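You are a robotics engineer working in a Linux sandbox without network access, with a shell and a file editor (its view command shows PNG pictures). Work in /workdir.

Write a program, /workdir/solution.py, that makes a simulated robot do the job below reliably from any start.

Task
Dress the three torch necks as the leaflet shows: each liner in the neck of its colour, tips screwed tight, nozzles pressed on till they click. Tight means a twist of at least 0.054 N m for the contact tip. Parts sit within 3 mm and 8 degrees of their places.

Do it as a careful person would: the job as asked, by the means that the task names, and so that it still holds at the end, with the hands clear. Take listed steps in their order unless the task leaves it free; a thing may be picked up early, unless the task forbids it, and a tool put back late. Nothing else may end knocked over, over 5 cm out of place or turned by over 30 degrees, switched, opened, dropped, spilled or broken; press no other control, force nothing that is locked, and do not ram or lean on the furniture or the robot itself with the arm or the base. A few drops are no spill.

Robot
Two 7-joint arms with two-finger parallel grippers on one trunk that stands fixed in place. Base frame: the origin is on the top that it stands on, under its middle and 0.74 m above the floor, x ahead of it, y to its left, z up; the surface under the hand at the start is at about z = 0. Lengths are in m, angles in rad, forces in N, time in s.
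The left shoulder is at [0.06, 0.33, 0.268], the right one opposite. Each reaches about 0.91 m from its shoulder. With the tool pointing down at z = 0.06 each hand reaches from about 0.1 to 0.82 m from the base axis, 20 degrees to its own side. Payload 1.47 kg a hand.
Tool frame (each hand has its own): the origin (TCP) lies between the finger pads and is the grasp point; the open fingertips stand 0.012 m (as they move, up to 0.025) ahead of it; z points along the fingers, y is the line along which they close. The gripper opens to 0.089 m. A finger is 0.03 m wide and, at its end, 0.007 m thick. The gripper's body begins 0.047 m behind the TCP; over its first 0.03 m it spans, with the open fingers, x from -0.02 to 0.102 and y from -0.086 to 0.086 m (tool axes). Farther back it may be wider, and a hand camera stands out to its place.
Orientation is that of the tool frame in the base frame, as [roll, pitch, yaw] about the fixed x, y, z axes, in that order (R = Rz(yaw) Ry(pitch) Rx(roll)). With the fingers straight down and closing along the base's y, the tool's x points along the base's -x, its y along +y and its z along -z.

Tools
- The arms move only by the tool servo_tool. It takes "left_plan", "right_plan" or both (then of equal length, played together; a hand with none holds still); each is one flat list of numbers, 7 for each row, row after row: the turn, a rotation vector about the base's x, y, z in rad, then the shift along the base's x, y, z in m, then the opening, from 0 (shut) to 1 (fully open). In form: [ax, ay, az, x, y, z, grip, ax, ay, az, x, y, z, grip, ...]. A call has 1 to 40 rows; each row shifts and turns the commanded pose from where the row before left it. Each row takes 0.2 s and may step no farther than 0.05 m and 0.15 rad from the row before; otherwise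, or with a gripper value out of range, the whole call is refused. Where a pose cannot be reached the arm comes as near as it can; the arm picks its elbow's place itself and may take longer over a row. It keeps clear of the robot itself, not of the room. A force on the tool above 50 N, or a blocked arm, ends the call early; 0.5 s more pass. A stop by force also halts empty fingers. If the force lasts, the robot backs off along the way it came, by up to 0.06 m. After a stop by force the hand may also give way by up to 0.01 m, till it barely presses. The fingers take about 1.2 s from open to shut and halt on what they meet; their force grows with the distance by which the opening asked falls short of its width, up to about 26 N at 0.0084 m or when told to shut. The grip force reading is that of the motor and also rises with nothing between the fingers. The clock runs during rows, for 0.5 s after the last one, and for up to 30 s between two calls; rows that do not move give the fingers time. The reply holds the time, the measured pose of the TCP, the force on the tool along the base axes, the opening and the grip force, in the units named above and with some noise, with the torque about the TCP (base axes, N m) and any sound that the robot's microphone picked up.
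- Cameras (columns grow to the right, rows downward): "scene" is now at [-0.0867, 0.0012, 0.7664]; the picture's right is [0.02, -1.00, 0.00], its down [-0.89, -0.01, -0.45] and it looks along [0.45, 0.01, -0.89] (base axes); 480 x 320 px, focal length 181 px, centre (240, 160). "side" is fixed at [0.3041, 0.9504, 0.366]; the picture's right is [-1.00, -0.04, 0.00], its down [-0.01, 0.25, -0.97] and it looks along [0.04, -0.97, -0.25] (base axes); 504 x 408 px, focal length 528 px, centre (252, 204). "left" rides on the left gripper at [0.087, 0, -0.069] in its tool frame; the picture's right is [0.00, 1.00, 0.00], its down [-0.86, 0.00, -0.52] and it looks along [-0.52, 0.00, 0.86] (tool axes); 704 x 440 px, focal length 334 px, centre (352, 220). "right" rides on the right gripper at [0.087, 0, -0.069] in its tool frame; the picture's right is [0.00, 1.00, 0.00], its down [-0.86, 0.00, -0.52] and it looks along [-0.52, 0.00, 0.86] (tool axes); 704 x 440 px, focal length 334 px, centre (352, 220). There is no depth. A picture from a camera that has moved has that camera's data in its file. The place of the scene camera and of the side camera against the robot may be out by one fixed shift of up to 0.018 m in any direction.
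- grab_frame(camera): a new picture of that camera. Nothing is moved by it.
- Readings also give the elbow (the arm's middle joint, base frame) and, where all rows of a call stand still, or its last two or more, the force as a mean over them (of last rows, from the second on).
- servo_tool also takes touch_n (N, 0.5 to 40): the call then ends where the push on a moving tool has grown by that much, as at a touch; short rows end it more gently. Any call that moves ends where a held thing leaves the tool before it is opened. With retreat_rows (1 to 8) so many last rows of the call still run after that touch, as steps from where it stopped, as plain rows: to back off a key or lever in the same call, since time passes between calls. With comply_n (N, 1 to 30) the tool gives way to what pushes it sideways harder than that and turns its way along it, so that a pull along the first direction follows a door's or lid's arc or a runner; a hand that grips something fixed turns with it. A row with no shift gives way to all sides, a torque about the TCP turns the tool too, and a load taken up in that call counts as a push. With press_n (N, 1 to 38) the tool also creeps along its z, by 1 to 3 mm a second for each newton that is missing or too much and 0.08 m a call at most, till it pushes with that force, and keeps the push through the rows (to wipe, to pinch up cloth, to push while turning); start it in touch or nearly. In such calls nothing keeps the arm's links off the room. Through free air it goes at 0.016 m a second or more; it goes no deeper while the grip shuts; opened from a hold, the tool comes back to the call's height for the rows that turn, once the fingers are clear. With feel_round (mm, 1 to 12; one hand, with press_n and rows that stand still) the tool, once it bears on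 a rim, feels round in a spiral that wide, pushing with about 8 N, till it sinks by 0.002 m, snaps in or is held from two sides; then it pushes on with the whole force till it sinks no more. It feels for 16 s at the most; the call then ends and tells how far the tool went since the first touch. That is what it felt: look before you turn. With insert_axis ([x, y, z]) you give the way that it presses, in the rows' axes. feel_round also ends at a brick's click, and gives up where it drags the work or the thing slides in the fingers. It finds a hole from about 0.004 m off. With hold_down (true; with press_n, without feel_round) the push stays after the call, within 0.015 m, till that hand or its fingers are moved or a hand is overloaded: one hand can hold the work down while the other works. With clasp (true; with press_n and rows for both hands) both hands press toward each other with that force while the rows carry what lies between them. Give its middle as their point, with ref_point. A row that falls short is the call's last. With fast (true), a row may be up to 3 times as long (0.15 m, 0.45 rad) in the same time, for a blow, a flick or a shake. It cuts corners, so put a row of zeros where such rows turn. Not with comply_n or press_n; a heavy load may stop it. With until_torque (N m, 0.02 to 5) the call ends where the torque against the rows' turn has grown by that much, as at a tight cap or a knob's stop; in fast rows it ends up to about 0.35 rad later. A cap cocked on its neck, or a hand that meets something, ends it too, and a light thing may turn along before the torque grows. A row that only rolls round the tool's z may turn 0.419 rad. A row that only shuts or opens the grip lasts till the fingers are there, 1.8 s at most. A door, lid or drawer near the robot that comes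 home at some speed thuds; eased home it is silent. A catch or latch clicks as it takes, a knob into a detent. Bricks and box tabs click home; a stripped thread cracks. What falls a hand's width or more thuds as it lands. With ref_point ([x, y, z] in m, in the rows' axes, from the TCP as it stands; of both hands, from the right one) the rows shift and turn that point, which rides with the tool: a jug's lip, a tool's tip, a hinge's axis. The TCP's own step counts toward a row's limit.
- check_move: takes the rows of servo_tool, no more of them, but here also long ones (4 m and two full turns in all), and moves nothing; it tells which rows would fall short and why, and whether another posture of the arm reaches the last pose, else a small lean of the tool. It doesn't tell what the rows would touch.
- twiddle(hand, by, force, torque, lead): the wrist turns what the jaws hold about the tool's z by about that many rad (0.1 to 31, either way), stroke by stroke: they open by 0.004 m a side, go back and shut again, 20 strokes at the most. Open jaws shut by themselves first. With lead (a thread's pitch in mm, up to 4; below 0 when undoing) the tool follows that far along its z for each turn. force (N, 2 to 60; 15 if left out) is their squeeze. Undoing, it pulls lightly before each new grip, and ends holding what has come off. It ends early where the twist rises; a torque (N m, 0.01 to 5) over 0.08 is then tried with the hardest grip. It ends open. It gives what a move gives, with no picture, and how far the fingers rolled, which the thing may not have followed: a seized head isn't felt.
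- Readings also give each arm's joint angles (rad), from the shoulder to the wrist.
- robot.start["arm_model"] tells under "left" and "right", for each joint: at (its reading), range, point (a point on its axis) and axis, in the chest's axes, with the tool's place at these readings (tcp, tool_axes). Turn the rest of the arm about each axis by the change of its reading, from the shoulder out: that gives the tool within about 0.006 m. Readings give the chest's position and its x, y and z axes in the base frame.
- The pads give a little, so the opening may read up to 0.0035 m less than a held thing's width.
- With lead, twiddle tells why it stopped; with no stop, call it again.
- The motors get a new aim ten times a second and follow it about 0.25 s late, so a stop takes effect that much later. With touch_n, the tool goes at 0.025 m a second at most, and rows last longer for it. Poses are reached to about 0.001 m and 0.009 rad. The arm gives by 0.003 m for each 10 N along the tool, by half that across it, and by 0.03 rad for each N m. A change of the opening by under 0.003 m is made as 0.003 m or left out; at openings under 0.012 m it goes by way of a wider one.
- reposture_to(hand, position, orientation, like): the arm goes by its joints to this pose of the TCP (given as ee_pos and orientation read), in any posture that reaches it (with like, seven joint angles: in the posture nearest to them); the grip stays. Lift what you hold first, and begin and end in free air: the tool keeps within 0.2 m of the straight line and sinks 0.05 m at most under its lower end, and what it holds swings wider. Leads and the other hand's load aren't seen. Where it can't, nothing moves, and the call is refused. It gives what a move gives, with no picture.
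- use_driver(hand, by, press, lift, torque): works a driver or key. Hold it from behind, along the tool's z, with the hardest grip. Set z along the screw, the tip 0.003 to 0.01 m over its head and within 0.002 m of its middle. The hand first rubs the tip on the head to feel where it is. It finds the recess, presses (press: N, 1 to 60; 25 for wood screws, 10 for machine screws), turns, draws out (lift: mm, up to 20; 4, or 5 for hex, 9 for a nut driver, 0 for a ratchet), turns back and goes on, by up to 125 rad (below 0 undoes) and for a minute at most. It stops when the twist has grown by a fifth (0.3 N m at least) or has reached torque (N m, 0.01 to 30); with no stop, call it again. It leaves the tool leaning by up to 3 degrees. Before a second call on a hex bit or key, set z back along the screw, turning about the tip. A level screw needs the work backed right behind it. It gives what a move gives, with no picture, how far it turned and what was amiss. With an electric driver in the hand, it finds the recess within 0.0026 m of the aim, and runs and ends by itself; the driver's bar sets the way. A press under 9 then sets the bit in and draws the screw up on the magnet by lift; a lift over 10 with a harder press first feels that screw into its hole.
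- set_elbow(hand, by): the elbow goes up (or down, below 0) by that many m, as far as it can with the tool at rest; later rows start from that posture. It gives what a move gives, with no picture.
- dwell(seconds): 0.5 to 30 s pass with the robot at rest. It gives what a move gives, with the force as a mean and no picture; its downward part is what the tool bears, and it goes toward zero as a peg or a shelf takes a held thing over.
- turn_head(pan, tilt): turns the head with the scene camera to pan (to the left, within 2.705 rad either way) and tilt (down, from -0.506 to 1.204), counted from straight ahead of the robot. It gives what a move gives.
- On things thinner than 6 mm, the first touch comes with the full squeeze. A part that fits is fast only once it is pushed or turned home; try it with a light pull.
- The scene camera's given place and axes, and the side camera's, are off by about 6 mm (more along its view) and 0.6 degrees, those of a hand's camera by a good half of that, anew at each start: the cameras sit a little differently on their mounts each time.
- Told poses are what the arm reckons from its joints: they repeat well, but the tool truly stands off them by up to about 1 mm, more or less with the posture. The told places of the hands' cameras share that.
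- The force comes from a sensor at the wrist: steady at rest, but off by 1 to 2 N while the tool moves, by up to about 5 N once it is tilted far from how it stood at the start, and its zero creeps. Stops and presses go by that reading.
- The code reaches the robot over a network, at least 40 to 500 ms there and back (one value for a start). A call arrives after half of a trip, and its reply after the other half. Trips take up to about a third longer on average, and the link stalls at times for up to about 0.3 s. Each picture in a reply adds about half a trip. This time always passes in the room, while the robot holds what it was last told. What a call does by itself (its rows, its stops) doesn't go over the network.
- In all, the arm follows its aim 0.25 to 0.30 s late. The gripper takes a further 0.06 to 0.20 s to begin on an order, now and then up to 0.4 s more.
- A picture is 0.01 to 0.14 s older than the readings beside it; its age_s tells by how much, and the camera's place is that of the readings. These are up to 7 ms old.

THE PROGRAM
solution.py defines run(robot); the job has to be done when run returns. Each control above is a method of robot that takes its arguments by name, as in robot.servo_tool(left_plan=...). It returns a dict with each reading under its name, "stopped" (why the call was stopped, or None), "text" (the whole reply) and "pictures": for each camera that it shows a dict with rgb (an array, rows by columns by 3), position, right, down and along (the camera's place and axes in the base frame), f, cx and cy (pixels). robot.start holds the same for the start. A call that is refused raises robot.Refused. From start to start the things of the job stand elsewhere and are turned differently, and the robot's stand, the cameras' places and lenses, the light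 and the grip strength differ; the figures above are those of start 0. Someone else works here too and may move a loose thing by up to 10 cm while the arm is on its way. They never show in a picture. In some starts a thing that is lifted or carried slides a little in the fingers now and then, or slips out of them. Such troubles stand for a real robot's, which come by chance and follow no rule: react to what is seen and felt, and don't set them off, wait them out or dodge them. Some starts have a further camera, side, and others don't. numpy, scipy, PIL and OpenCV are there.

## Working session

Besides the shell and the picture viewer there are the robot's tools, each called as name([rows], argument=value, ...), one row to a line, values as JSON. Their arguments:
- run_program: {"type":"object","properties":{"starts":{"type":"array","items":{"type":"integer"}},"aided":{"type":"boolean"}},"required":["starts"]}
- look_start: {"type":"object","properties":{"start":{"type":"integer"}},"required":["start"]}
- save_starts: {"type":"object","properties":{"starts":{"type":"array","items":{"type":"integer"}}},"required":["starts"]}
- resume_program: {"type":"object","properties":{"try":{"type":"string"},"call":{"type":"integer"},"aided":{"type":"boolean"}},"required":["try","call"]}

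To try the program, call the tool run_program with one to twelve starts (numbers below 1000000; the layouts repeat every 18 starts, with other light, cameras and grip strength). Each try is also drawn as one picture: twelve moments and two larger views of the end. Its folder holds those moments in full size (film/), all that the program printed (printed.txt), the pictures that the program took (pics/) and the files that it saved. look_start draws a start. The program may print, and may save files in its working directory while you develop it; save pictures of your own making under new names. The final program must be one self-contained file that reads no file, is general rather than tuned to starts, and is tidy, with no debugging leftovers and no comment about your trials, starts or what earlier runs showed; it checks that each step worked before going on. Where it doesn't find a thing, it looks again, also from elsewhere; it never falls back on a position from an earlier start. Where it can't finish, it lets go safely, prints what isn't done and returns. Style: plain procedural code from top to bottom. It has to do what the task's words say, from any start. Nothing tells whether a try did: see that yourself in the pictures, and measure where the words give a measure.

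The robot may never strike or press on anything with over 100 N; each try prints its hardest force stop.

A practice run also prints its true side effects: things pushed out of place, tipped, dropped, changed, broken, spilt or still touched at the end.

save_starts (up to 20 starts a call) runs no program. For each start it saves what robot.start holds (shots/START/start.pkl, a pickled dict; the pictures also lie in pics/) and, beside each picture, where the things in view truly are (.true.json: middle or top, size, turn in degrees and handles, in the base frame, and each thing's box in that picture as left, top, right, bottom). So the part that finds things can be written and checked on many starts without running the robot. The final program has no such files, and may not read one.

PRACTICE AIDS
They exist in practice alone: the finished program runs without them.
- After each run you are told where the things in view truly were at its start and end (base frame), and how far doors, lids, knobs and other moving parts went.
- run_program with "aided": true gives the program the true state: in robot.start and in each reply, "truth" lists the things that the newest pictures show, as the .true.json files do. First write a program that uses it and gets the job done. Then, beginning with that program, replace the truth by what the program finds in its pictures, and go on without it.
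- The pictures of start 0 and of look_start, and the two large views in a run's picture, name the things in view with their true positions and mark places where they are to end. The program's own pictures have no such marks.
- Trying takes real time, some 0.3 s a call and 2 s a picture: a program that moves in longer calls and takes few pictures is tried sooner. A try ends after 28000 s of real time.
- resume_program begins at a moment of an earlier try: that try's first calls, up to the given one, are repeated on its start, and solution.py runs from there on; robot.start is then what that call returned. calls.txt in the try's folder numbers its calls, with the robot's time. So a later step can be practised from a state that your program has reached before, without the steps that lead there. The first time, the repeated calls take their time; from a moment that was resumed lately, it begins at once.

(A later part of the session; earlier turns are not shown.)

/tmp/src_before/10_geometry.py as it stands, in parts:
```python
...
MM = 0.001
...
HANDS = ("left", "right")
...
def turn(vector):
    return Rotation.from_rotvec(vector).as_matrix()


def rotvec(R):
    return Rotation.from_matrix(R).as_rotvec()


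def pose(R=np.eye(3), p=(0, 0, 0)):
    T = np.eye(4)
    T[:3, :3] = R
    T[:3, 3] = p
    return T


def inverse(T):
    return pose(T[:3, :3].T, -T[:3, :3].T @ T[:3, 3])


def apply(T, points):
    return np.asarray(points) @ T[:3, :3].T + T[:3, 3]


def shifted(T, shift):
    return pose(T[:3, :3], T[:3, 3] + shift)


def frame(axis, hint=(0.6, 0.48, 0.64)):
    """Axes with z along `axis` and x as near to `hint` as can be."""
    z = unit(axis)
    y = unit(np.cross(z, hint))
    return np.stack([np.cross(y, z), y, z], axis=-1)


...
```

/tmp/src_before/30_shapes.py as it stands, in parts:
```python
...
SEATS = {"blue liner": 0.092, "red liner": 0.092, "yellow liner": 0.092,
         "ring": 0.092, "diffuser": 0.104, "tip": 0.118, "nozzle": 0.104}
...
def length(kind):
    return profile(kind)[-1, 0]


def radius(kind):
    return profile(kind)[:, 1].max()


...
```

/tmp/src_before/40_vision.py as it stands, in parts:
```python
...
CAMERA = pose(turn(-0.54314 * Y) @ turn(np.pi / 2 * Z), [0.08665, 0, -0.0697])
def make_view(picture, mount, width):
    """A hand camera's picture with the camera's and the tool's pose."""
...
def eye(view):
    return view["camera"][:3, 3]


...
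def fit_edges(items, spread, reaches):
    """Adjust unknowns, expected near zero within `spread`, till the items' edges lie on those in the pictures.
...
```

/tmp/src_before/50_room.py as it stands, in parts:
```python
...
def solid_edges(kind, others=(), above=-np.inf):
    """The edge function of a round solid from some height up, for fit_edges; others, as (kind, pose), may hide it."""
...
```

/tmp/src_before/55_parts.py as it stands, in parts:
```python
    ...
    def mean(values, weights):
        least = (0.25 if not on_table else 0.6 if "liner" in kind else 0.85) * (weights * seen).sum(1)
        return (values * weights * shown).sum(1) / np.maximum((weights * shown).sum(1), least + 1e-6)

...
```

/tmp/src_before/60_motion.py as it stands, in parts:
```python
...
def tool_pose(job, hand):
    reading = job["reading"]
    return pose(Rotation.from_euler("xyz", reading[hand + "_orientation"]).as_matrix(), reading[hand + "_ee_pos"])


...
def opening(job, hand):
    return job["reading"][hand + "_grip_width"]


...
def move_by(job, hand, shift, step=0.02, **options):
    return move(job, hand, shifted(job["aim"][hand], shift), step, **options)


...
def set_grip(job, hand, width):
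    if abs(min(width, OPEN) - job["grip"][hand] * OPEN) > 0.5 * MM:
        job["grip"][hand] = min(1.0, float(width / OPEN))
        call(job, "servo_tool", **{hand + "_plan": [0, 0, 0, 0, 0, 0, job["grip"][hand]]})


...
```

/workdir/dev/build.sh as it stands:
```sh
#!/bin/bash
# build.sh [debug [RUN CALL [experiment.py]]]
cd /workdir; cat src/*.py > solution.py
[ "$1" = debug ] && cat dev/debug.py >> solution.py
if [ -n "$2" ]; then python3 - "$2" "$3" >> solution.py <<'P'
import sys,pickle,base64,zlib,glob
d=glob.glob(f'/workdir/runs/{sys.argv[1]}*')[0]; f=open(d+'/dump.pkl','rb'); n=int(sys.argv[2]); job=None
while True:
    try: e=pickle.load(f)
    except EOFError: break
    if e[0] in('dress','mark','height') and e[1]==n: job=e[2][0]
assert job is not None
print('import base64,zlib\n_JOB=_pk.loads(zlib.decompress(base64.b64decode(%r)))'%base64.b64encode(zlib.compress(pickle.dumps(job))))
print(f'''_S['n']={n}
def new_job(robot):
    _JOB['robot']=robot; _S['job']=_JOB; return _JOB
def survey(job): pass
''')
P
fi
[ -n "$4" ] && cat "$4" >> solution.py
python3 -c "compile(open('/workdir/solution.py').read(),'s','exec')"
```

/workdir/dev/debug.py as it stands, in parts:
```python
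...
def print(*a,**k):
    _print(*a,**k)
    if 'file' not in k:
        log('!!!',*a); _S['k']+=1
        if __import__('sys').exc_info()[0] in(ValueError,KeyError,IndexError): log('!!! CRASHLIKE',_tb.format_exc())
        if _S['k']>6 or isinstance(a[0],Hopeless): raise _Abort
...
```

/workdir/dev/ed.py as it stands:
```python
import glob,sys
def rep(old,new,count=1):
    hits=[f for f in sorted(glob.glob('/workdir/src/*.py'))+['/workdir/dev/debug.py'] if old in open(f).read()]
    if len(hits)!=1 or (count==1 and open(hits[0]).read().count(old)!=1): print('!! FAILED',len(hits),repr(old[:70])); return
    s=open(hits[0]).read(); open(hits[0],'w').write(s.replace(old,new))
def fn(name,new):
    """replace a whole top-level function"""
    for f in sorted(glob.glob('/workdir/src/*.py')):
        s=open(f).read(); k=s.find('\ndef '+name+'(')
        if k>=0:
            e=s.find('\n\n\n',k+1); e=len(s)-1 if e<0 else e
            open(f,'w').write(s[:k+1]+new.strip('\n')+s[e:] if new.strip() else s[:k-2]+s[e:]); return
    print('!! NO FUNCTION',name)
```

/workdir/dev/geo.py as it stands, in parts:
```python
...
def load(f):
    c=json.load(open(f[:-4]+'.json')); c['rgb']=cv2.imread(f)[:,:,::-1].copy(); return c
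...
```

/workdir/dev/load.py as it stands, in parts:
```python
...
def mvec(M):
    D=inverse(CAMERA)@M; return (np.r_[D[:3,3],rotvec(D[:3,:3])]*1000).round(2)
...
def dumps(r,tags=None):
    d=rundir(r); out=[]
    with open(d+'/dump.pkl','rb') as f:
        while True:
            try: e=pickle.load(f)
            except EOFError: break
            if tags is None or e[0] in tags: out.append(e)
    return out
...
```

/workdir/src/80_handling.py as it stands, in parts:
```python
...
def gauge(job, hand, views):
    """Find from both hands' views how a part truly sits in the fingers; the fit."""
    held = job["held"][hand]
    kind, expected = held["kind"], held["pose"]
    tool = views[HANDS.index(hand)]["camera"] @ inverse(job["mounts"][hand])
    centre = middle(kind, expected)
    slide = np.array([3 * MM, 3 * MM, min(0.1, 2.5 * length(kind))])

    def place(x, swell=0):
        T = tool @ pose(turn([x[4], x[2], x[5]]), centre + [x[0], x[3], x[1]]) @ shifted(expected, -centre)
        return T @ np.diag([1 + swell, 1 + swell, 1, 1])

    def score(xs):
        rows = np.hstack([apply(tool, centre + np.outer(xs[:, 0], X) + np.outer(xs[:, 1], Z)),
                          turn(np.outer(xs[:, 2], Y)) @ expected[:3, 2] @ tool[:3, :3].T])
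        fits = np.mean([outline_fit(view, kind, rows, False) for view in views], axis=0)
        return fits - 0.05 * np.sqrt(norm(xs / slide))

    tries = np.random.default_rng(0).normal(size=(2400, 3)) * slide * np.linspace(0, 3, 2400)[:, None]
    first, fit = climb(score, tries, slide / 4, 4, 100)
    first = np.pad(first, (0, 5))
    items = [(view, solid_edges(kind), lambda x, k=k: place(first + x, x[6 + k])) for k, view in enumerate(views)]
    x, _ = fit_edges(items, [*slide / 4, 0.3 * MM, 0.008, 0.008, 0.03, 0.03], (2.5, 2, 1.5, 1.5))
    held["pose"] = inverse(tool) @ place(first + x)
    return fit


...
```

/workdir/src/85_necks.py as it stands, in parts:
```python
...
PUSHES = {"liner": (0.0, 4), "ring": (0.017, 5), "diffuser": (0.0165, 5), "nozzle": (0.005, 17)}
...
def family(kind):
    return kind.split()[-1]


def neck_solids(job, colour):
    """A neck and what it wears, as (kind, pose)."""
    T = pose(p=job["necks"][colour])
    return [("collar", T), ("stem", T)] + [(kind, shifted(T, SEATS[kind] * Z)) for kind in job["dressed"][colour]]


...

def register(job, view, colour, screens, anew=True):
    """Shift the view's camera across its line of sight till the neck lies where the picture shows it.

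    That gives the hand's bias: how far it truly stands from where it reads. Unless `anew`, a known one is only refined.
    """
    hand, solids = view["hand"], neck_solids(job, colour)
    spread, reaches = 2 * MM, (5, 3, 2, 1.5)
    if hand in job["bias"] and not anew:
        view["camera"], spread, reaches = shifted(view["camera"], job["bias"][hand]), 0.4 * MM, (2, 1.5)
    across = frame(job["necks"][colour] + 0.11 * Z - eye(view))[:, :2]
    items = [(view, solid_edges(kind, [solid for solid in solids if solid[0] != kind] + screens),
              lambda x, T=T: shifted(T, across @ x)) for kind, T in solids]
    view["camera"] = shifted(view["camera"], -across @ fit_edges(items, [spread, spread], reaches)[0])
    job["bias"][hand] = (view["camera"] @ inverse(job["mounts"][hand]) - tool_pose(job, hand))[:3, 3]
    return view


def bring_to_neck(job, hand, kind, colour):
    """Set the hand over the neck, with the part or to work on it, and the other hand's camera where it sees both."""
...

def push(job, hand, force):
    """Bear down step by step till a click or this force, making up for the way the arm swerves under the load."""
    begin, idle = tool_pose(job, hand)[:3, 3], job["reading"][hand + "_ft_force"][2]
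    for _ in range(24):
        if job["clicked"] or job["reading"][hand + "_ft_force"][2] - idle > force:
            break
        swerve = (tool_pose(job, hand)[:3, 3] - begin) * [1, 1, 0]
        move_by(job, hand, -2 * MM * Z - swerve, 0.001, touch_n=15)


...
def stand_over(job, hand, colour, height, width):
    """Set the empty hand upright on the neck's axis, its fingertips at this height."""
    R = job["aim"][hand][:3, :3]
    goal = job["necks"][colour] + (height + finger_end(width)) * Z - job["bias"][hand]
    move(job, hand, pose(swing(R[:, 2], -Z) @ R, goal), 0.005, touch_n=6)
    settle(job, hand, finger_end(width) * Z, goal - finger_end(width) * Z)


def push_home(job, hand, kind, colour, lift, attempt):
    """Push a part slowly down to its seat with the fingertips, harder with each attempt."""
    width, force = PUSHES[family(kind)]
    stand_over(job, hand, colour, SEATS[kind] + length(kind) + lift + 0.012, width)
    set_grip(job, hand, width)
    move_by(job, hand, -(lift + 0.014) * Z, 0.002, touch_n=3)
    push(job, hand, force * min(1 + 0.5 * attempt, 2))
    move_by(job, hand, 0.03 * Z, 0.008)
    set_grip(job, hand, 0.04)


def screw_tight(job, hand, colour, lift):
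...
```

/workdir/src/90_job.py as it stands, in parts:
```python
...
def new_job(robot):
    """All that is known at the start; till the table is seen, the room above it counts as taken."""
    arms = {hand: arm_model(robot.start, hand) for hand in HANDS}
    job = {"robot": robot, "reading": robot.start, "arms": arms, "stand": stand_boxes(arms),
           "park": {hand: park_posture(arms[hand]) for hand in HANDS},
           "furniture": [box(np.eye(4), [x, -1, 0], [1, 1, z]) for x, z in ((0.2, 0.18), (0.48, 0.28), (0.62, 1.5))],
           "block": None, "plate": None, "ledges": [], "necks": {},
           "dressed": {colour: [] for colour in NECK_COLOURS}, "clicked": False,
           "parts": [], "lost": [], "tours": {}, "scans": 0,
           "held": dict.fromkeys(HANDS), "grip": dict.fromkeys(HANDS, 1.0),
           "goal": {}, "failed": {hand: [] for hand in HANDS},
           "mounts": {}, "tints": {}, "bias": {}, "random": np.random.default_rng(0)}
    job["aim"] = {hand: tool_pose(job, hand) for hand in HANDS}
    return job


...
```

```bash
cd /workdir; cat > dev/t.py <<'E'
exec(open('/workdir/dev/load.py').read())
for r in sys.argv[1:]:
    for tag,n,(job,kind,colour,views),tr in dumps(r,['height']):
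        if kind not in('nozzle','tip'): continue
        print(r,n,kind,colour,*[(v['hand'],((v['tool']-tool_pose(job,v['hand']))[:3,3]*1e3).round(1),(job['bias'][v['hand']]*1e3).round(1),((v['camera']-v['tool']@job['mounts'][v['hand']])[:3,3]*1e3).round(1)) for v in views])
    print({h:mvec(m) for h,m in job['mounts'].items()})
E
OMP_NUM_THREADS=1 python3 dev/t.py 028_start89 | sed 's/array//g'
```

```text
028_start89 350 tip blue ('left', ([-0.5,  0.1, -0.2]), ([-0.3,  0.2, -0.8]), ([ 0.2,  0.1, -0.6])) ('right', ([ 3.2, -0.7, -4.2]), ([ 2. , -0.1, -4.9]), ([-1.1,  0.6, -0.7]))
028_start89 357 tip blue ('left', ([-0.5,  0.1, -0.2]), ([-0.4,  0.2, -0.7]), ([ 0.2,  0.1, -0.5])) ('right', ([-1.2, -1.2, -3.9]), ([-1.6, -0.3, -3.9]), ([-0.4,  1. , -0. ]))
028_start89 420 tip red ('left', ([-0.2,  0.1,  0.1]), ([-0.3,  0.1,  0.2]), ([-0.1, -0.1,  0. ])) ('right', ([-0.9,  4.3, -1.4]), ([-1.3,  3.8, -2.3]), ([-0.3, -0.5, -0.9]))
028_start89 427 tip red ('left', ([-0.3,  0.4,  0.2]), ([-0. , -0.3, -0.1]), ([ 0.2, -0.8, -0.3])) ('right', ([-0.9,  4.3, -1.4]), ([-1.3,  3.8, -2.2]), ([-0.3, -0.5, -0.8]))
028_start89 478 tip yellow ('left', ([-0.1,  0.4,  0.2]), ([-0.6, -0.9, -0.1]), ([-0.5, -1.3, -0.3])) ('right', ([-4.4,  1.4, -1.5]), ([-4.1,  1. , -2.4]), ([ 0.3, -0.4, -0.9]))
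028_start89 487 tip yellow ('left', ([-0.4,  0.2, -0.1]), ([-0.5, -0.8, -0.4]), ([-0.2, -1.1, -0.4])) ('right', ([-4.4,  1.4, -1.5]), ([-4.1,  0.9, -2.5]), ([ 0.3, -0.5, -0.9]))
028_start89 545 nozzle blue ('left', ([-0. ,  0.6, -0.1]), ([-0.3, -0.2,  0.2]), ([-0.2, -0.8,  0.2])) ('right', ([-3.9,  2.3, -1.5]), ([-7.6,  4.3, -3.5]), ([-3.7,  2. , -2. ]))
028_start89 596 nozzle red ('left', ([-0.1,  0.7, -0.5]), ([-0.7, -0.3, -0.5]), ([-0.5, -0.9, -0. ])) ('right', ([-4.3,  1.2, -1.4]), ([-8.2,  2. , -3.6]), ([-3.9,  0.8, -2.3]))
028_start89 605 nozzle red ('left', ([-0.4,  0.2, -0.3]), ([-0.7, -0.5, -0.7]), ([-0.3, -0.6, -0.4])) ('right', ([-4.3,  1.2, -1.3]), ([-12.5,   2.9,  -4.9]), ([-8.2,  1.8, -3.6]))
028_start89 686 nozzle yellow ('left', ([-0.5,  0.3,  0. ]), ([-0.4,  0.4,  0. ]), ([0.1, 0. , 0. ])) ('right', ([ 3. , -0.7, -4.6]), ([ 4.5, -1.6, -9. ]), ([ 1.5, -0.9, -4.5]))
028_start89 695 nozzle yellow ('left', ([-0.4,  0.3,  0.1]), ([-0.3,  0.4,  0.1]), ([ 0.2,  0.1, -0. ])) ('right', ([ 2.7, -0.8, -4.3]), ([  7. ,  -2.8, -13.3]), ([ 4.4, -2. , -9. ]))
028_start89 704 nozzle yellow ('left', ([-0.4,  0.4,  0. ]), ([-0.2,  0.6,  0.1]), ([0.2, 0.2, 0. ])) ('right', ([ 2.9, -0.8, -4.1]), ([  9.8,  -4.1, -17.5]), ([  6.9,  -3.2, -13.4]))
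028_start89 714 nozzle yellow ('left', ([-0.5,  0.3,  0.1]), ([-0.2,  0.7,  0.2]), ([0.3, 0.3, 0.1])) ('right', ([ 3.1, -0.5, -4. ]), ([ 12.8,  -4.6, -21.6]), ([  9.7,  -4.1, -17.5]))
{'left': ([-0.78, -1.71,  4.1 ,  6.43, -3.7 ,  0.93]), 'right': ([ 3.05, -0.99, -8.4 , 11.68, -9.26,  4.79])}
```

```bash
cd /workdir; cat > dev/t.py <<'E'
exec(open('/workdir/dev/load.py').read())
for d in sorted(glob.glob('runs/02[468]_*')):
    r=os.path.basename(d); out={h:[] for h in HANDS}
    for tag,n,(job,kind,colour,views),tr in dumps(r,['height']):
        for v in views:
            D=inverse(tool_pose(job,v['hand']))@v['tool']; out[v['hand']].append(np.r_[D[:3,3],rotvec(D[:3,:3])]*1e3)
    if out['left']: print(r,*[(h[0],np.mean(o,0).round(1),np.std(o,0).round(1)[[0,3]]) for h,o in out.items()],job['mounts'] and [mvec(m)[:3].round(1) for m in job['mounts'].values()])
E
OMP_NUM_THREADS=1 python3 dev/t.py | sed 's/array//g; s/  */ /g'
```

```text
024_start19 ('l', ([-0.1, -0.2, 0.2, 0.1, 0.1, 1.3]), ([0.3, 0.7])) ('r', ([-0.6, -0.2, 0.6, 0.8, -0.4, 1.3]), ([0.2, 0.9])) [([ 0. , -2.1, -1.3]), ([-1.2, 3.1, -8.3])]
024_start27 ('l', ([-0.4, -0.5, 0.1, 0.1, 0.4, 2.4]), ([0.3, 1.2])) ('r', ([-0.6, -0.2, 0.2, 1.1, -0.2, 2.6]), ([0.8, 0.8])) [([-2. , -0. , 0.1]), ([ 2. , -3.1, 0.4])]
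024_start47 ('l', ([-0.1, -0.1, -0. , -0.3, -0.3, -0.1]), ([0.3, 1.1])) ('r', ([-0.2, -0. , 0.1, 0.5, -0.3, 0.1]), ([0.2, 0.9])) [([-0.1, 0.2, -5.6]), ([-0.1, 0.1, -4.1])]
024_start54 ('l', ([-0.5, -0. , 0. , -0.6, 0. , 1. ]), ([0.5, 1.3])) ('r', ([-0.4, 0.2, 0.1, 0.8, -0.7, 0.9]), ([0.6, 0.7])) [([-1.4, -4.5, 1.7]), ([ 1.4, -3.9, 2.4])]
024_start57 ('l', ([-0.2, -0.4, 0.6, 0.4, -0. , 0.2]), ([0.3, 0.7])) ('r', ([-0.3, -0.2, 0.1, -0.1, -0.6, 0.3]), ([0.3, 0.8])) [([ 1.2, 2.3, -8.5]), ([ 0.3, -1.2, 2.1])]
024_start58 ('l', ([-0. , -0. , 0.4, -0.4, -0.4, -0.1]), ([0.7, 1.1])) ('r', ([-0.2, -0. , -0. , 0.3, -0. , -0.1]), ([0.2, 2.4])) [([-0.6, 2.4, -0.1]), ([ 3.2, 1.5, -0.2])]
024_start59 ('l', ([-0.1, -0. , 0.3, -0.5, 0. , -0.1]), ([0.7, 0.7])) ('r', ([-0.1, -0. , -0.2, 0.1, -0.2, -0.2]), ([0.3, 0.5])) [([-1.3, 3.9, -1. ]), ([-3.6, -1. , 3.1])]
024_start60 ('l', ([-0.3, 0.3, -0.1, -0.7, -0.6, -1. ]), ([0.5, 0.7])) ('r', ([-0.2, 0.4, 0.1, -0.3, -0.2, -1.4]), ([0.4, 0.9])) [([3.5, 3.5, 0.3]), ([-2. , 3. , 6.7])]
024_start66 ('l', ([-0.1, 0. , 0.1, -0.4, -0.2, -0.7]), ([0.3, 0.5])) ('r', ([-0.2, 0.1, 0.2, 0.2, -0.3, -0.6]), ([0.4, 0.7])) [([ 4. , -2.5, -3. ]), ([ 0.4, -3. , -2.8])]
024_start67 ('l', ([-0.2, -0.2, 0. , -0.2, -0.1, 0.5]), ([0.3, 0.9])) ('r', ([-0.3, -0.2, 0.1, 0.6, -0.2, 0.7]), ([0.6, 1.2])) [([-2.2, -2. , 2.4]), ([-0.2, -1.2, -1.3])]
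024_start68 ('l', ([ 0.2, -0.1, 0.1, -0.5, -0.1, -0.1]), ([0.6, 0.9])) ('r', ([-0.3, -0.2, -0.1, 0. , -0.2, 0.1]), ([0.3, 1.2])) [([-0. , -3.1, 2.3]), ([0.7, 1.5, 0.4])]
024_start69 ('l', ([-0.4, 0.2, -0.1, -0.2, -0.4, -0.4]), ([0.5, 0.9])) ('r', ([-0.3, 0.1, 0.1, 0.5, -0.2, -0.4]), ([0.6, 0.8])) [([0.3, 0.5, 2.2]), ([ 0.2, -2.2, -3.2])]
026_start70 ('l', ([-0.6, 0.2, 1.2, -0.6, -0.1, -0.4]), ([0.2, 0.8])) ('r', ([-0.1, 0.1, -0.1, 0.1, -0.6, -0.6]), ([0.3, 0.8])) [([ 0.6, 1. , -8.6]), ([-1.3, 1.7, 4.5])]
026_start71 ('l', ([-0. , -0.4, 0.2, -1.2, 0.1, -0.7]), ([0.4, 1. ])) ('r', ([-0.4, -0.3, 0. , 0.3, -0.8, -0.7]), ([0.3, 0.7])) [([-0. , 3.2, -1.5]), ([ 0. , -0.7, 5.8])]
026_start72 ('l', ([-0.1, 0.4, 0.2, -0.4, 0. , -0.9]), ([0.2, 0.6])) ('r', ([-0.1, 0.2, -0.1, -1.2, -0.1, -0.5]), ([0.2, 1. ])) [([-1. , 0.5, -5.1]), ([ 3.8, -2.1, 0.6])]
026_start73 ('l', ([-0.1, 0.2, 0. , -0.6, -0. , -0.9]), ([0.5, 1. ])) ('r', ([-0. , 0.1, 0.1, -0.3, -0.2, -1. ]), ([0.6, 0.7])) [([-2.7, 3.1, 3.5]), ([-0.9, -1.5, -0.8])]
026_start74 ('l', ([-0.2, 0.4, 0.2, -1.2, -0.5, -1.6]), ([0.3, 0.7])) ('r', ([ 0.1, 0.3, 0. , -0.1, -0.3, -1.4]), ([0.5, 1.2])) [([ 1.5, 1. , -3. ]), ([ 0.2, -2.7, -7.6])]
026_start75 ('l', ([ 0.5, 0.1, 0.1, -0.3, 0.2, 0.2]), ([0.8, 0.8])) ('r', ([-0.1, -0.3, -0.5, 0. , -0.5, 0. ]), ([0.3, 0.6])) [([ 1.5, -2.2, 1.2]), ([ 1.2, -1.9, -2.6])]
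026_start76 ('l', ([-0.2, -0. , 0.4, 0.3, -0.5, 1.1]), ([0.5, 0.8])) ('r', ([-0.1, 0. , -0.1, 0.9, -0.2, 1.1]), ([0.3, 0.7])) [([-1.2, -0.2, 1.9]), ([-4.7, 0.2, -0. ])]
026_start77 ('l', ([-0.1, -0.1, 0.3, -1. , -0.1, -1.9]), ([0.6, 0.9])) ('r', ([-0.2, 0.2, -0.2, -0.6, -0.1, -2.1]), ([0.5, 0.8])) [([-1.4, -2.4, 0.9]), ([-0.2, -1.2, 1.5])]
026_start78 ('l', ([-0.2, 0.4, 0.1, -0. , -0.1, -1.2]), ([0.2, 1. ])) ('r', ([-0.2, 0.5, -0.1, -0.7, -0.5, -0.3]), ([0.2, 1.2])) [([1.2, 2. , 8.2]), ([ 3.8, 0.8, -0.8])]
026_start79 ('l', ([-0.2, 0. , 0.3, 0.3, -0.3, 0.2]), ([0.5, 1. ])) ('r', ([-0.2, -0. , -0.1, 0.2, -0.5, 0. ]), ([0.4, 0.8])) [([-0.1, -4.2, 4.6]), ([ 1.5, -0.9, 2.2])]
026_start80 ('l', ([-0.3, 0.5, 0.2, -1.4, 0.3, -1.4]), ([0.2, 0.6])) ('r', ([-0.3, 0.6, -0. , -0.4, -1.2, -1.6]), ([0.2, 0.8])) [([-0.4, 1.4, -1.5]), ([ 3.4, -1.8, 1.4])]
026_start81 ('l', ([ 0.3, 0.1, 0.2, -0.3, -0.2, 0.5]), ([0.4, 0.9])) ('r', ([ 0. , -0. , -0.1, 0.6, -0.6, 0.1]), ([0.3, 0.6])) [([-0.5, -1.4, -5.6]), ([0.4, 3.2, 7.3])]
028_start82 ('l', ([-0.4, 0.1, 0. , 0.5, 0.1, 0.8]), ([0.4, 1.1])) ('r', ([-0.2, 0.3, -0.1, 0.3, -0.5, 1.4]), ([0.3, 1.1])) [([-0.3, -1.4, 8.6]), ([1. , 2. , 4.5])]
028_start83 ('l', ([-0.2, 0.3, 0. , 0.1, -0.8, -0.2]), ([0.3, 0.7])) ('r', ([-0. , 0.2, -0. , 0.5, -0.3, -0.4]), ([0.6, 0.7])) [([ 0.1, -2.4, 3.2]), ([ 1. , -3.8, 3.2])]
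028_start84 ('l', ([-0.1, 0. , -0.2, -0.6, -0.1, -0.3]), ([0.4, 1.3])) ('r', ([-0.2, 0. , -0.1, 0.3, -0.4, -1.2]), ([0.3, 1.4])) [([-0. , 1.5, -4.3]), ([1.4, 2.2, 3.8])]
028_start85 ('l', ([ 0.1, -0.2, 0.3, 0.2, -0.3, 0.9]), ([0.6, 1. ])) ('r', ([-0.1, -0.2, -0.1, 0.9, -0.1, 0.4]), ([0.4, 1.1])) [([1.1, 3. , 4.4]), ([-1.1, -1.7, 0.6])]
028_start86 ('l', ([-0.2, 0.1, -0.1, 0. , -0.4, -0.7]), ([0.2, 1. ])) ('r', ([-0.2, 0.1, -0.3, -0.4, -0.4, -0.6]), ([0.3, 1.9])) [([ 1.8, -1.2, 3. ]), ([ 2.1, -0.2, -2. ])]
028_start87 ('l', ([ 0.1, -0.3, 0.1, 0.4, -0.3, -0.6]), ([0.5, 1. ])) ('r', ([-0.1, -0.2, 0.1, -0.9, 0.2, -0.3]), ([0.2, 1.5])) [([-1.2, 1.4, -1.7]), ([2.7, 1.5, 8.6])]
028_start88 ('l', ([-0.6, 0.5, 0. , -1.8, 0.1, -1.5]), ([0.4, 1. ])) ('r', ([-0.4, 0.6, -0.3, -0.3, -0.9, -1.4]), ([0.3, 1. ])) [([-4.1, -3. , -1.4]), ([ 0.4, -1.9, 9.4])]
028_start89 ('l', ([ 0.2, 0.1, 0. , 0.1, -1.1, 0.2]), ([0.3, 0.7])) ('r', ([-2.5, -0.1, 4.1, 0.1, 0.2, -0.4]), ([0.3, 0.7])) [([-0.8, -1.7, 4.1]), ([ 3. , -1. , -8.4])]
028_start90 ('l', ([ 0.4, -0. , 0.2, -0.4, 0.6, 0. ]), ([0.7, 1.4])) ('r', ([-0.2, -0.3, -0.3, -0.4, -1.2, 0.1]), ([0.3, 1. ])) [([-0.3, -4. , -0.7]), ([-0.3, -1.2, 4.6])]
028_start91 ('l', ([-0.7, -0.2, 1.3, -0.1, -0.5, 1.1]), ([0.5, 1.2])) ('r', ([-0.2, -0.1, 0. , 0.5, -0.2, 1.2]), ([0.3, 1.6])) [([-2.3, 0.1, -8.6]), ([-2.8, -3.4, 4.3])]
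028_start92 ('l', ([-0.1, -0.2, 0.3, 0.1, 0. , -0.9]), ([0.3, 1.2])) ('r', ([-0.4, -0.1, -0.1, 0.1, -0.3, -0.1]), ([0.3, 1.1])) [([2.2, 0.8, 4.1]), ([-1.1, 2. , -1.9])]
028_start93 ('l', ([ 0.2, -0.1, 0.1, 0.1, -0.1, -1.2]), ([0.7, 0.9])) ('r', ([-0.2, -0.2, -0.2, -1.2, -0.2, -1.1]), ([0.4, 1.2])) [([-4.2, 1.2, 2.9]), ([ 1.2, 0.2, -3.3])]
```

```bash
cd /workdir; cat > dev/t.py <<'E'
exec(open('/workdir/dev/load.py').read())
for f in sorted(glob.glob('shots/*/start.pkl')):
    st=pickle.load(open(f,'rb')); o=[]
    for h in HANDS:
        v=make_view(st['pictures'][h],CAMERA,.08); D=inverse(tool_pose({'reading':st},h)@CAMERA)@v['camera']
        o.append((D[:3,3]*1e3).round(1))
    print(f,*o,st['pictures'].keys())
E
OMP_NUM_THREADS=1 python3 dev/t.py | sed 's/array//g; s/  */ /g'; grep -n "make_view\|CAMERA" src/*.py
```

```text
shots/0/start.pkl [ 0. -0.8 -0.4] [0.4 0.3 0.2] dict_keys(['scene', 'right', 'left', 'side'])
shots/1/start.pkl [ 0.8 -0.7 -0.2] [-0.6 0.7 -0.1] dict_keys(['scene', 'right', 'left', 'side'])
shots/10/start.pkl [0.3 0.7 0.5] [-0.2 -0.2 -0.5] dict_keys(['scene', 'right', 'left', 'side'])
shots/11/start.pkl [-0.4 0.1 0.4] [ 0.5 -0.1 -0.7] dict_keys(['scene', 'right', 'left', 'side'])
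shots/12/start.pkl [-0.6 -0.7 0. ] [0.3 0.1 0.1] dict_keys(['scene', 'right', 'left', 'side'])
shots/13/start.pkl [-0.4 0. 0. ] [ 0.3 0.2 -0.1] dict_keys(['scene', 'right', 'left', 'side'])
shots/14/start.pkl [-0.8 0.4 0.2] [ 0.4 -0.4 -0.2] dict_keys(['scene', 'right', 'left', 'side'])
shots/15/start.pkl [ 0.3 -0.5 -0.2] [-0.3 0.5 1.1] dict_keys(['scene', 'right', 'left', 'side'])
shots/16/start.pkl [ 0.3 0.2 -0.1] [-0.3 0.3 -0.2] dict_keys(['scene', 'right', 'left', 'side'])
shots/17/start.pkl [-0.3 0.1 0.3] [ 0.1 -0.6 -0.4] dict_keys(['scene', 'right', 'left', 'side'])
shots/2/start.pkl [-0. 0.3 0.4] [-0.1 -0.6 -0.4] dict_keys(['scene', 'right', 'left', 'side'])
shots/3/start.pkl [ 0.3 -0.4 -0. ] [-0.3 0.1 0.2] dict_keys(['scene', 'right', 'left', 'side'])
shots/4/start.pkl [ 0.3 -0.6 -0.4] [-0.1 0.6 0.3] dict_keys(['scene', 'right', 'left', 'side'])
shots/5/start.pkl [ 0.7 -0.3 -0. ] [-0.2 0.5 -0.1] dict_keys(['scene', 'right', 'left', 'side'])
shots/6/start.pkl [ 0.1 -0.8 -0.4] [0.2 0.6 0.3] dict_keys(['scene', 'right', 'left', 'side'])
shots/7/start.pkl [0.3 0.7 0.3] [-0.6 -0.2 -0.3] dict_keys(['scene', 'right', 'left', 'side'])
shots/8/start.pkl [-0. -0.4 -0.4] [0.1 0.5 0.2] dict_keys(['scene', 'right', 'left', 'side'])
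shots/9/start.pkl [-0.2 -0.3 -0.1] [0.2 0. 0. ] dict_keys(['scene', 'right', 'left', 'side'])
src/40_vision.py:5:CAMERA = pose(turn(-0.54314 * Y) @ turn(np.pi / 2 * Z), [0.08665, 0, -0.0697])
src/40_vision.py:8:def make_view(picture, mount, width):
src/40_vision.py:11:    tool = pose(axes, picture["position"]) @ inverse(CAMERA)
src/40_vision.py:140:        return CAMERA @ pose(turn(x[3:]), x[:3])
src/75_looking.py:12:    view = make_view(job["robot"].grab_frame(camera=hand)["pictures"][hand], CAMERA, opening(job, hand))
src/75_looking.py:37:    return pose(frame(along, np.cross(heading(bearing), Z)), point - distance * along) @ inverse(CAMERA)
src/75_looking.py:68:    eyes = (targets @ CAMERA)[:, :3, 3]
src/75_looking.py:106:            own = [dict(view, camera=view["tool"] @ CAMERA) for view in views if view["hand"] == hand]
src/85_necks.py:67:    sight = unit(apply(tool, CAMERA[:3, 3]) - bare.mean(0)) if len(bare) else Z
```

save_starts(starts=[89])

```text
shots/89: start.pkl, pics/000_scene.true.json, pics/000_right.true.json, pics/000_left.true.json, pics/000_side.true.json
```

```bash
cd /workdir; cat > /tmp/e.py <<'E'
exec(open('dev/ed.py').read())
fn('make_view','''
def make_view(picture, ahead, width):
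    """A hand camera's picture with the tool's pose, where the camera is told to stand so far `ahead` of CAMERA."""
    axes = turn(rotvec(np.array([picture["right"], picture["down"], picture["along"]]).T))
    camera = pose(axes, picture["position"] - ahead * axes[:, 2])
    rgb = cv2.GaussianBlur(np.asarray(picture["rgb"], np.float32) / 255, (0, 0), 0.6)
    return {"rgb": rgb, "tool": camera @ inverse(CAMERA), "camera": camera, "width": width, "f": picture["f"],
            "centre": np.array([picture["cx"], picture["cy"]]) - 0.5,
            "depth": np.full(rgb.shape[:2], 9, np.float32)}
''')
rep('''    view = make_view(job["robot"].grab_frame(camera=hand)["pictures"][hand], CAMERA, opening(job, hand))
''','''    picture = job["robot"].grab_frame(camera=hand)["pictures"][hand]
    job["ahead"][hand].append(apply(inverse(tool_pose(job, hand) @ CAMERA), np.array(picture["position"]))[2])
    view = make_view(picture, np.median(job["ahead"][hand]), opening(job, hand))
''')
rep('''"mounts": {}, "tints": {}, "bias": {}, "random": np.random.default_rng(0)}''','''"ahead": {hand: [] for hand in HANDS}, "mounts": {}, "tints": {}, "bias": {},
           "random": np.random.default_rng(0)}''')
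fn('register','''
def register(job, view, colour, screens, anew=True):
    """Shift the view's camera across its line of sight till the neck lies where the picture shows it.

    That gives the hand's bias: how far it truly stands from where it reads. Unless `anew`, a known one is kept.
    """
    hand, solids = view["hand"], neck_solids(job, colour)
    spread, reaches, kept = 2 * MM, (5, 3, 2, 1.5), hand in job["bias"] and not anew
    if kept:
        view["camera"], spread, reaches = shifted(view["camera"], job["bias"][hand]), 0.4 * MM, (2, 1.5)
    across = frame(job["necks"][colour] + 0.11 * Z - eye(view))[:, :2]
    items = [(view, solid_edges(kind, [solid for solid in solids if solid[0] != kind] + screens),
              lambda x, T=T: shifted(T, across @ x)) for kind, T in solids]
    view["camera"] = shifted(view["camera"], -across @ fit_edges(items, [spread, spread], reaches)[0])
    if not kept:
        job["bias"][hand] = (view["camera"] @ inverse(job["mounts"][hand]) - tool_pose(job, hand))[:3, 3]
    return view
''')
rep("slide = np.array([3 * MM, 3 * MM, min(0.1, 2.5 * length(kind))])","slide = np.array([3 * MM, 3 * MM, 0.035 if radius(kind) > 8 * MM else 0.1])")
fn('push_home','''
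def push_home(job, hand, kind, colour, lift, attempt):
    """Push a part down to its seat with the fingertips, harder with each attempt."""
    width, force = PUSHES[family(kind)]
    stand_over(job, hand, colour, SEATS[kind] + length(kind) + lift + 0.012, width)
    set_grip(job, hand, width)
    move_by(job, hand, -(lift + 0.014) * Z, 0.002, touch_n=3)
    bear_down(job, hand, force * min(1 + 0.5 * attempt, 2))
    move_by(job, hand, 0.035 * Z, 0.008)
    set_grip(job, hand, 0.04)
''')
rep('''def push(job, hand, force):
    """Bear down step by step till a click or this force, making up for the way the arm swerves under the load."""''','''def bear_down(job, hand, force):
    """Go down step by step till a click or this force, making up for the way the arm swerves under the load."""''')
E
python3 /tmp/e.py; sed -n 1,40p src/10_geometry.py; sed -n 110,125p src/75_looking.py; grep -n "def apply" -A4 src/10_geometry.py
```

```text
"""Dress three torch necks with liners, rings, diffusers, contact tips and nozzles.

The hand cameras find the necks and the parts by fitting their shapes to the pictures. Each part is picked up, passed
to the other hand where it lies the wrong way for its neck, lined up under both cameras, lowered by touch and then
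measured on its seat. Tips are screwed down till the wrist feels the twist, nozzles pushed till they click.
"""
import re
from contextlib import suppress
from itertools import product

import cv2
import numpy as np
from scipy.spatial.transform import Rotation

MM = 0.001
X, Y, Z = np.eye(3)
DOWN = np.diag([-1.0, 1.0, -1.0])
HANDS = ("left", "right")
OPEN = 0.0888


# ---------------------------------------------------------------- geometry

def unit(v):
    v = np.asarray(v, float)
    return v / (np.linalg.norm(v, axis=-1, keepdims=True) + 1e-12)


def norm(v):
    return np.linalg.norm(v, axis=-1)


def turn(vector):
    return Rotation.from_rotvec(vector).as_matrix()


def rotvec(R):
    return Rotation.from_matrix(R).as_rotvec()


            job["tints"][hand] = table_tint([prepare(job, view, job["stand"]) for view in own])
        ready = [prepare(job, dict(view), job["stand"]) for view in views]
        necks, block, leaflet = find_necks(ready), find_block(ready), find_leaflet(ready)
        if necks and block and leaflet:
            break
    if not necks:
        raise Trouble("the necks aren't to be seen")
    centre = np.mean(list(necks.values()), axis=0)
    leaflet = leaflet or box(pose(p=centre), [0.13, -0.4, 0], [0.5, 0.4, 0.3])
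    fixture = fixture_boxes(ready, necks)
    job["necks"], job["block"], job["plate"] = necks, block, fixture[0]
    job["ledges"] = [fixture[:2]] + [[block]] * bool(block)
    job["furniture"] = fixture + bound_boxes(centre) + [leaflet] + [block] * bool(block)
    for view in ready:
        update_parts(job, prepare(job, view, room_boxes(job, loose=False)))

52:def apply(T, points):
53-    return np.asarray(points) @ T[:3, :3].T + T[:3, 3]
54-
55-
56-def shifted(T, shift):
```

```bash
cd /workdir; dev/build.sh debug
```

```text
(no output)
```

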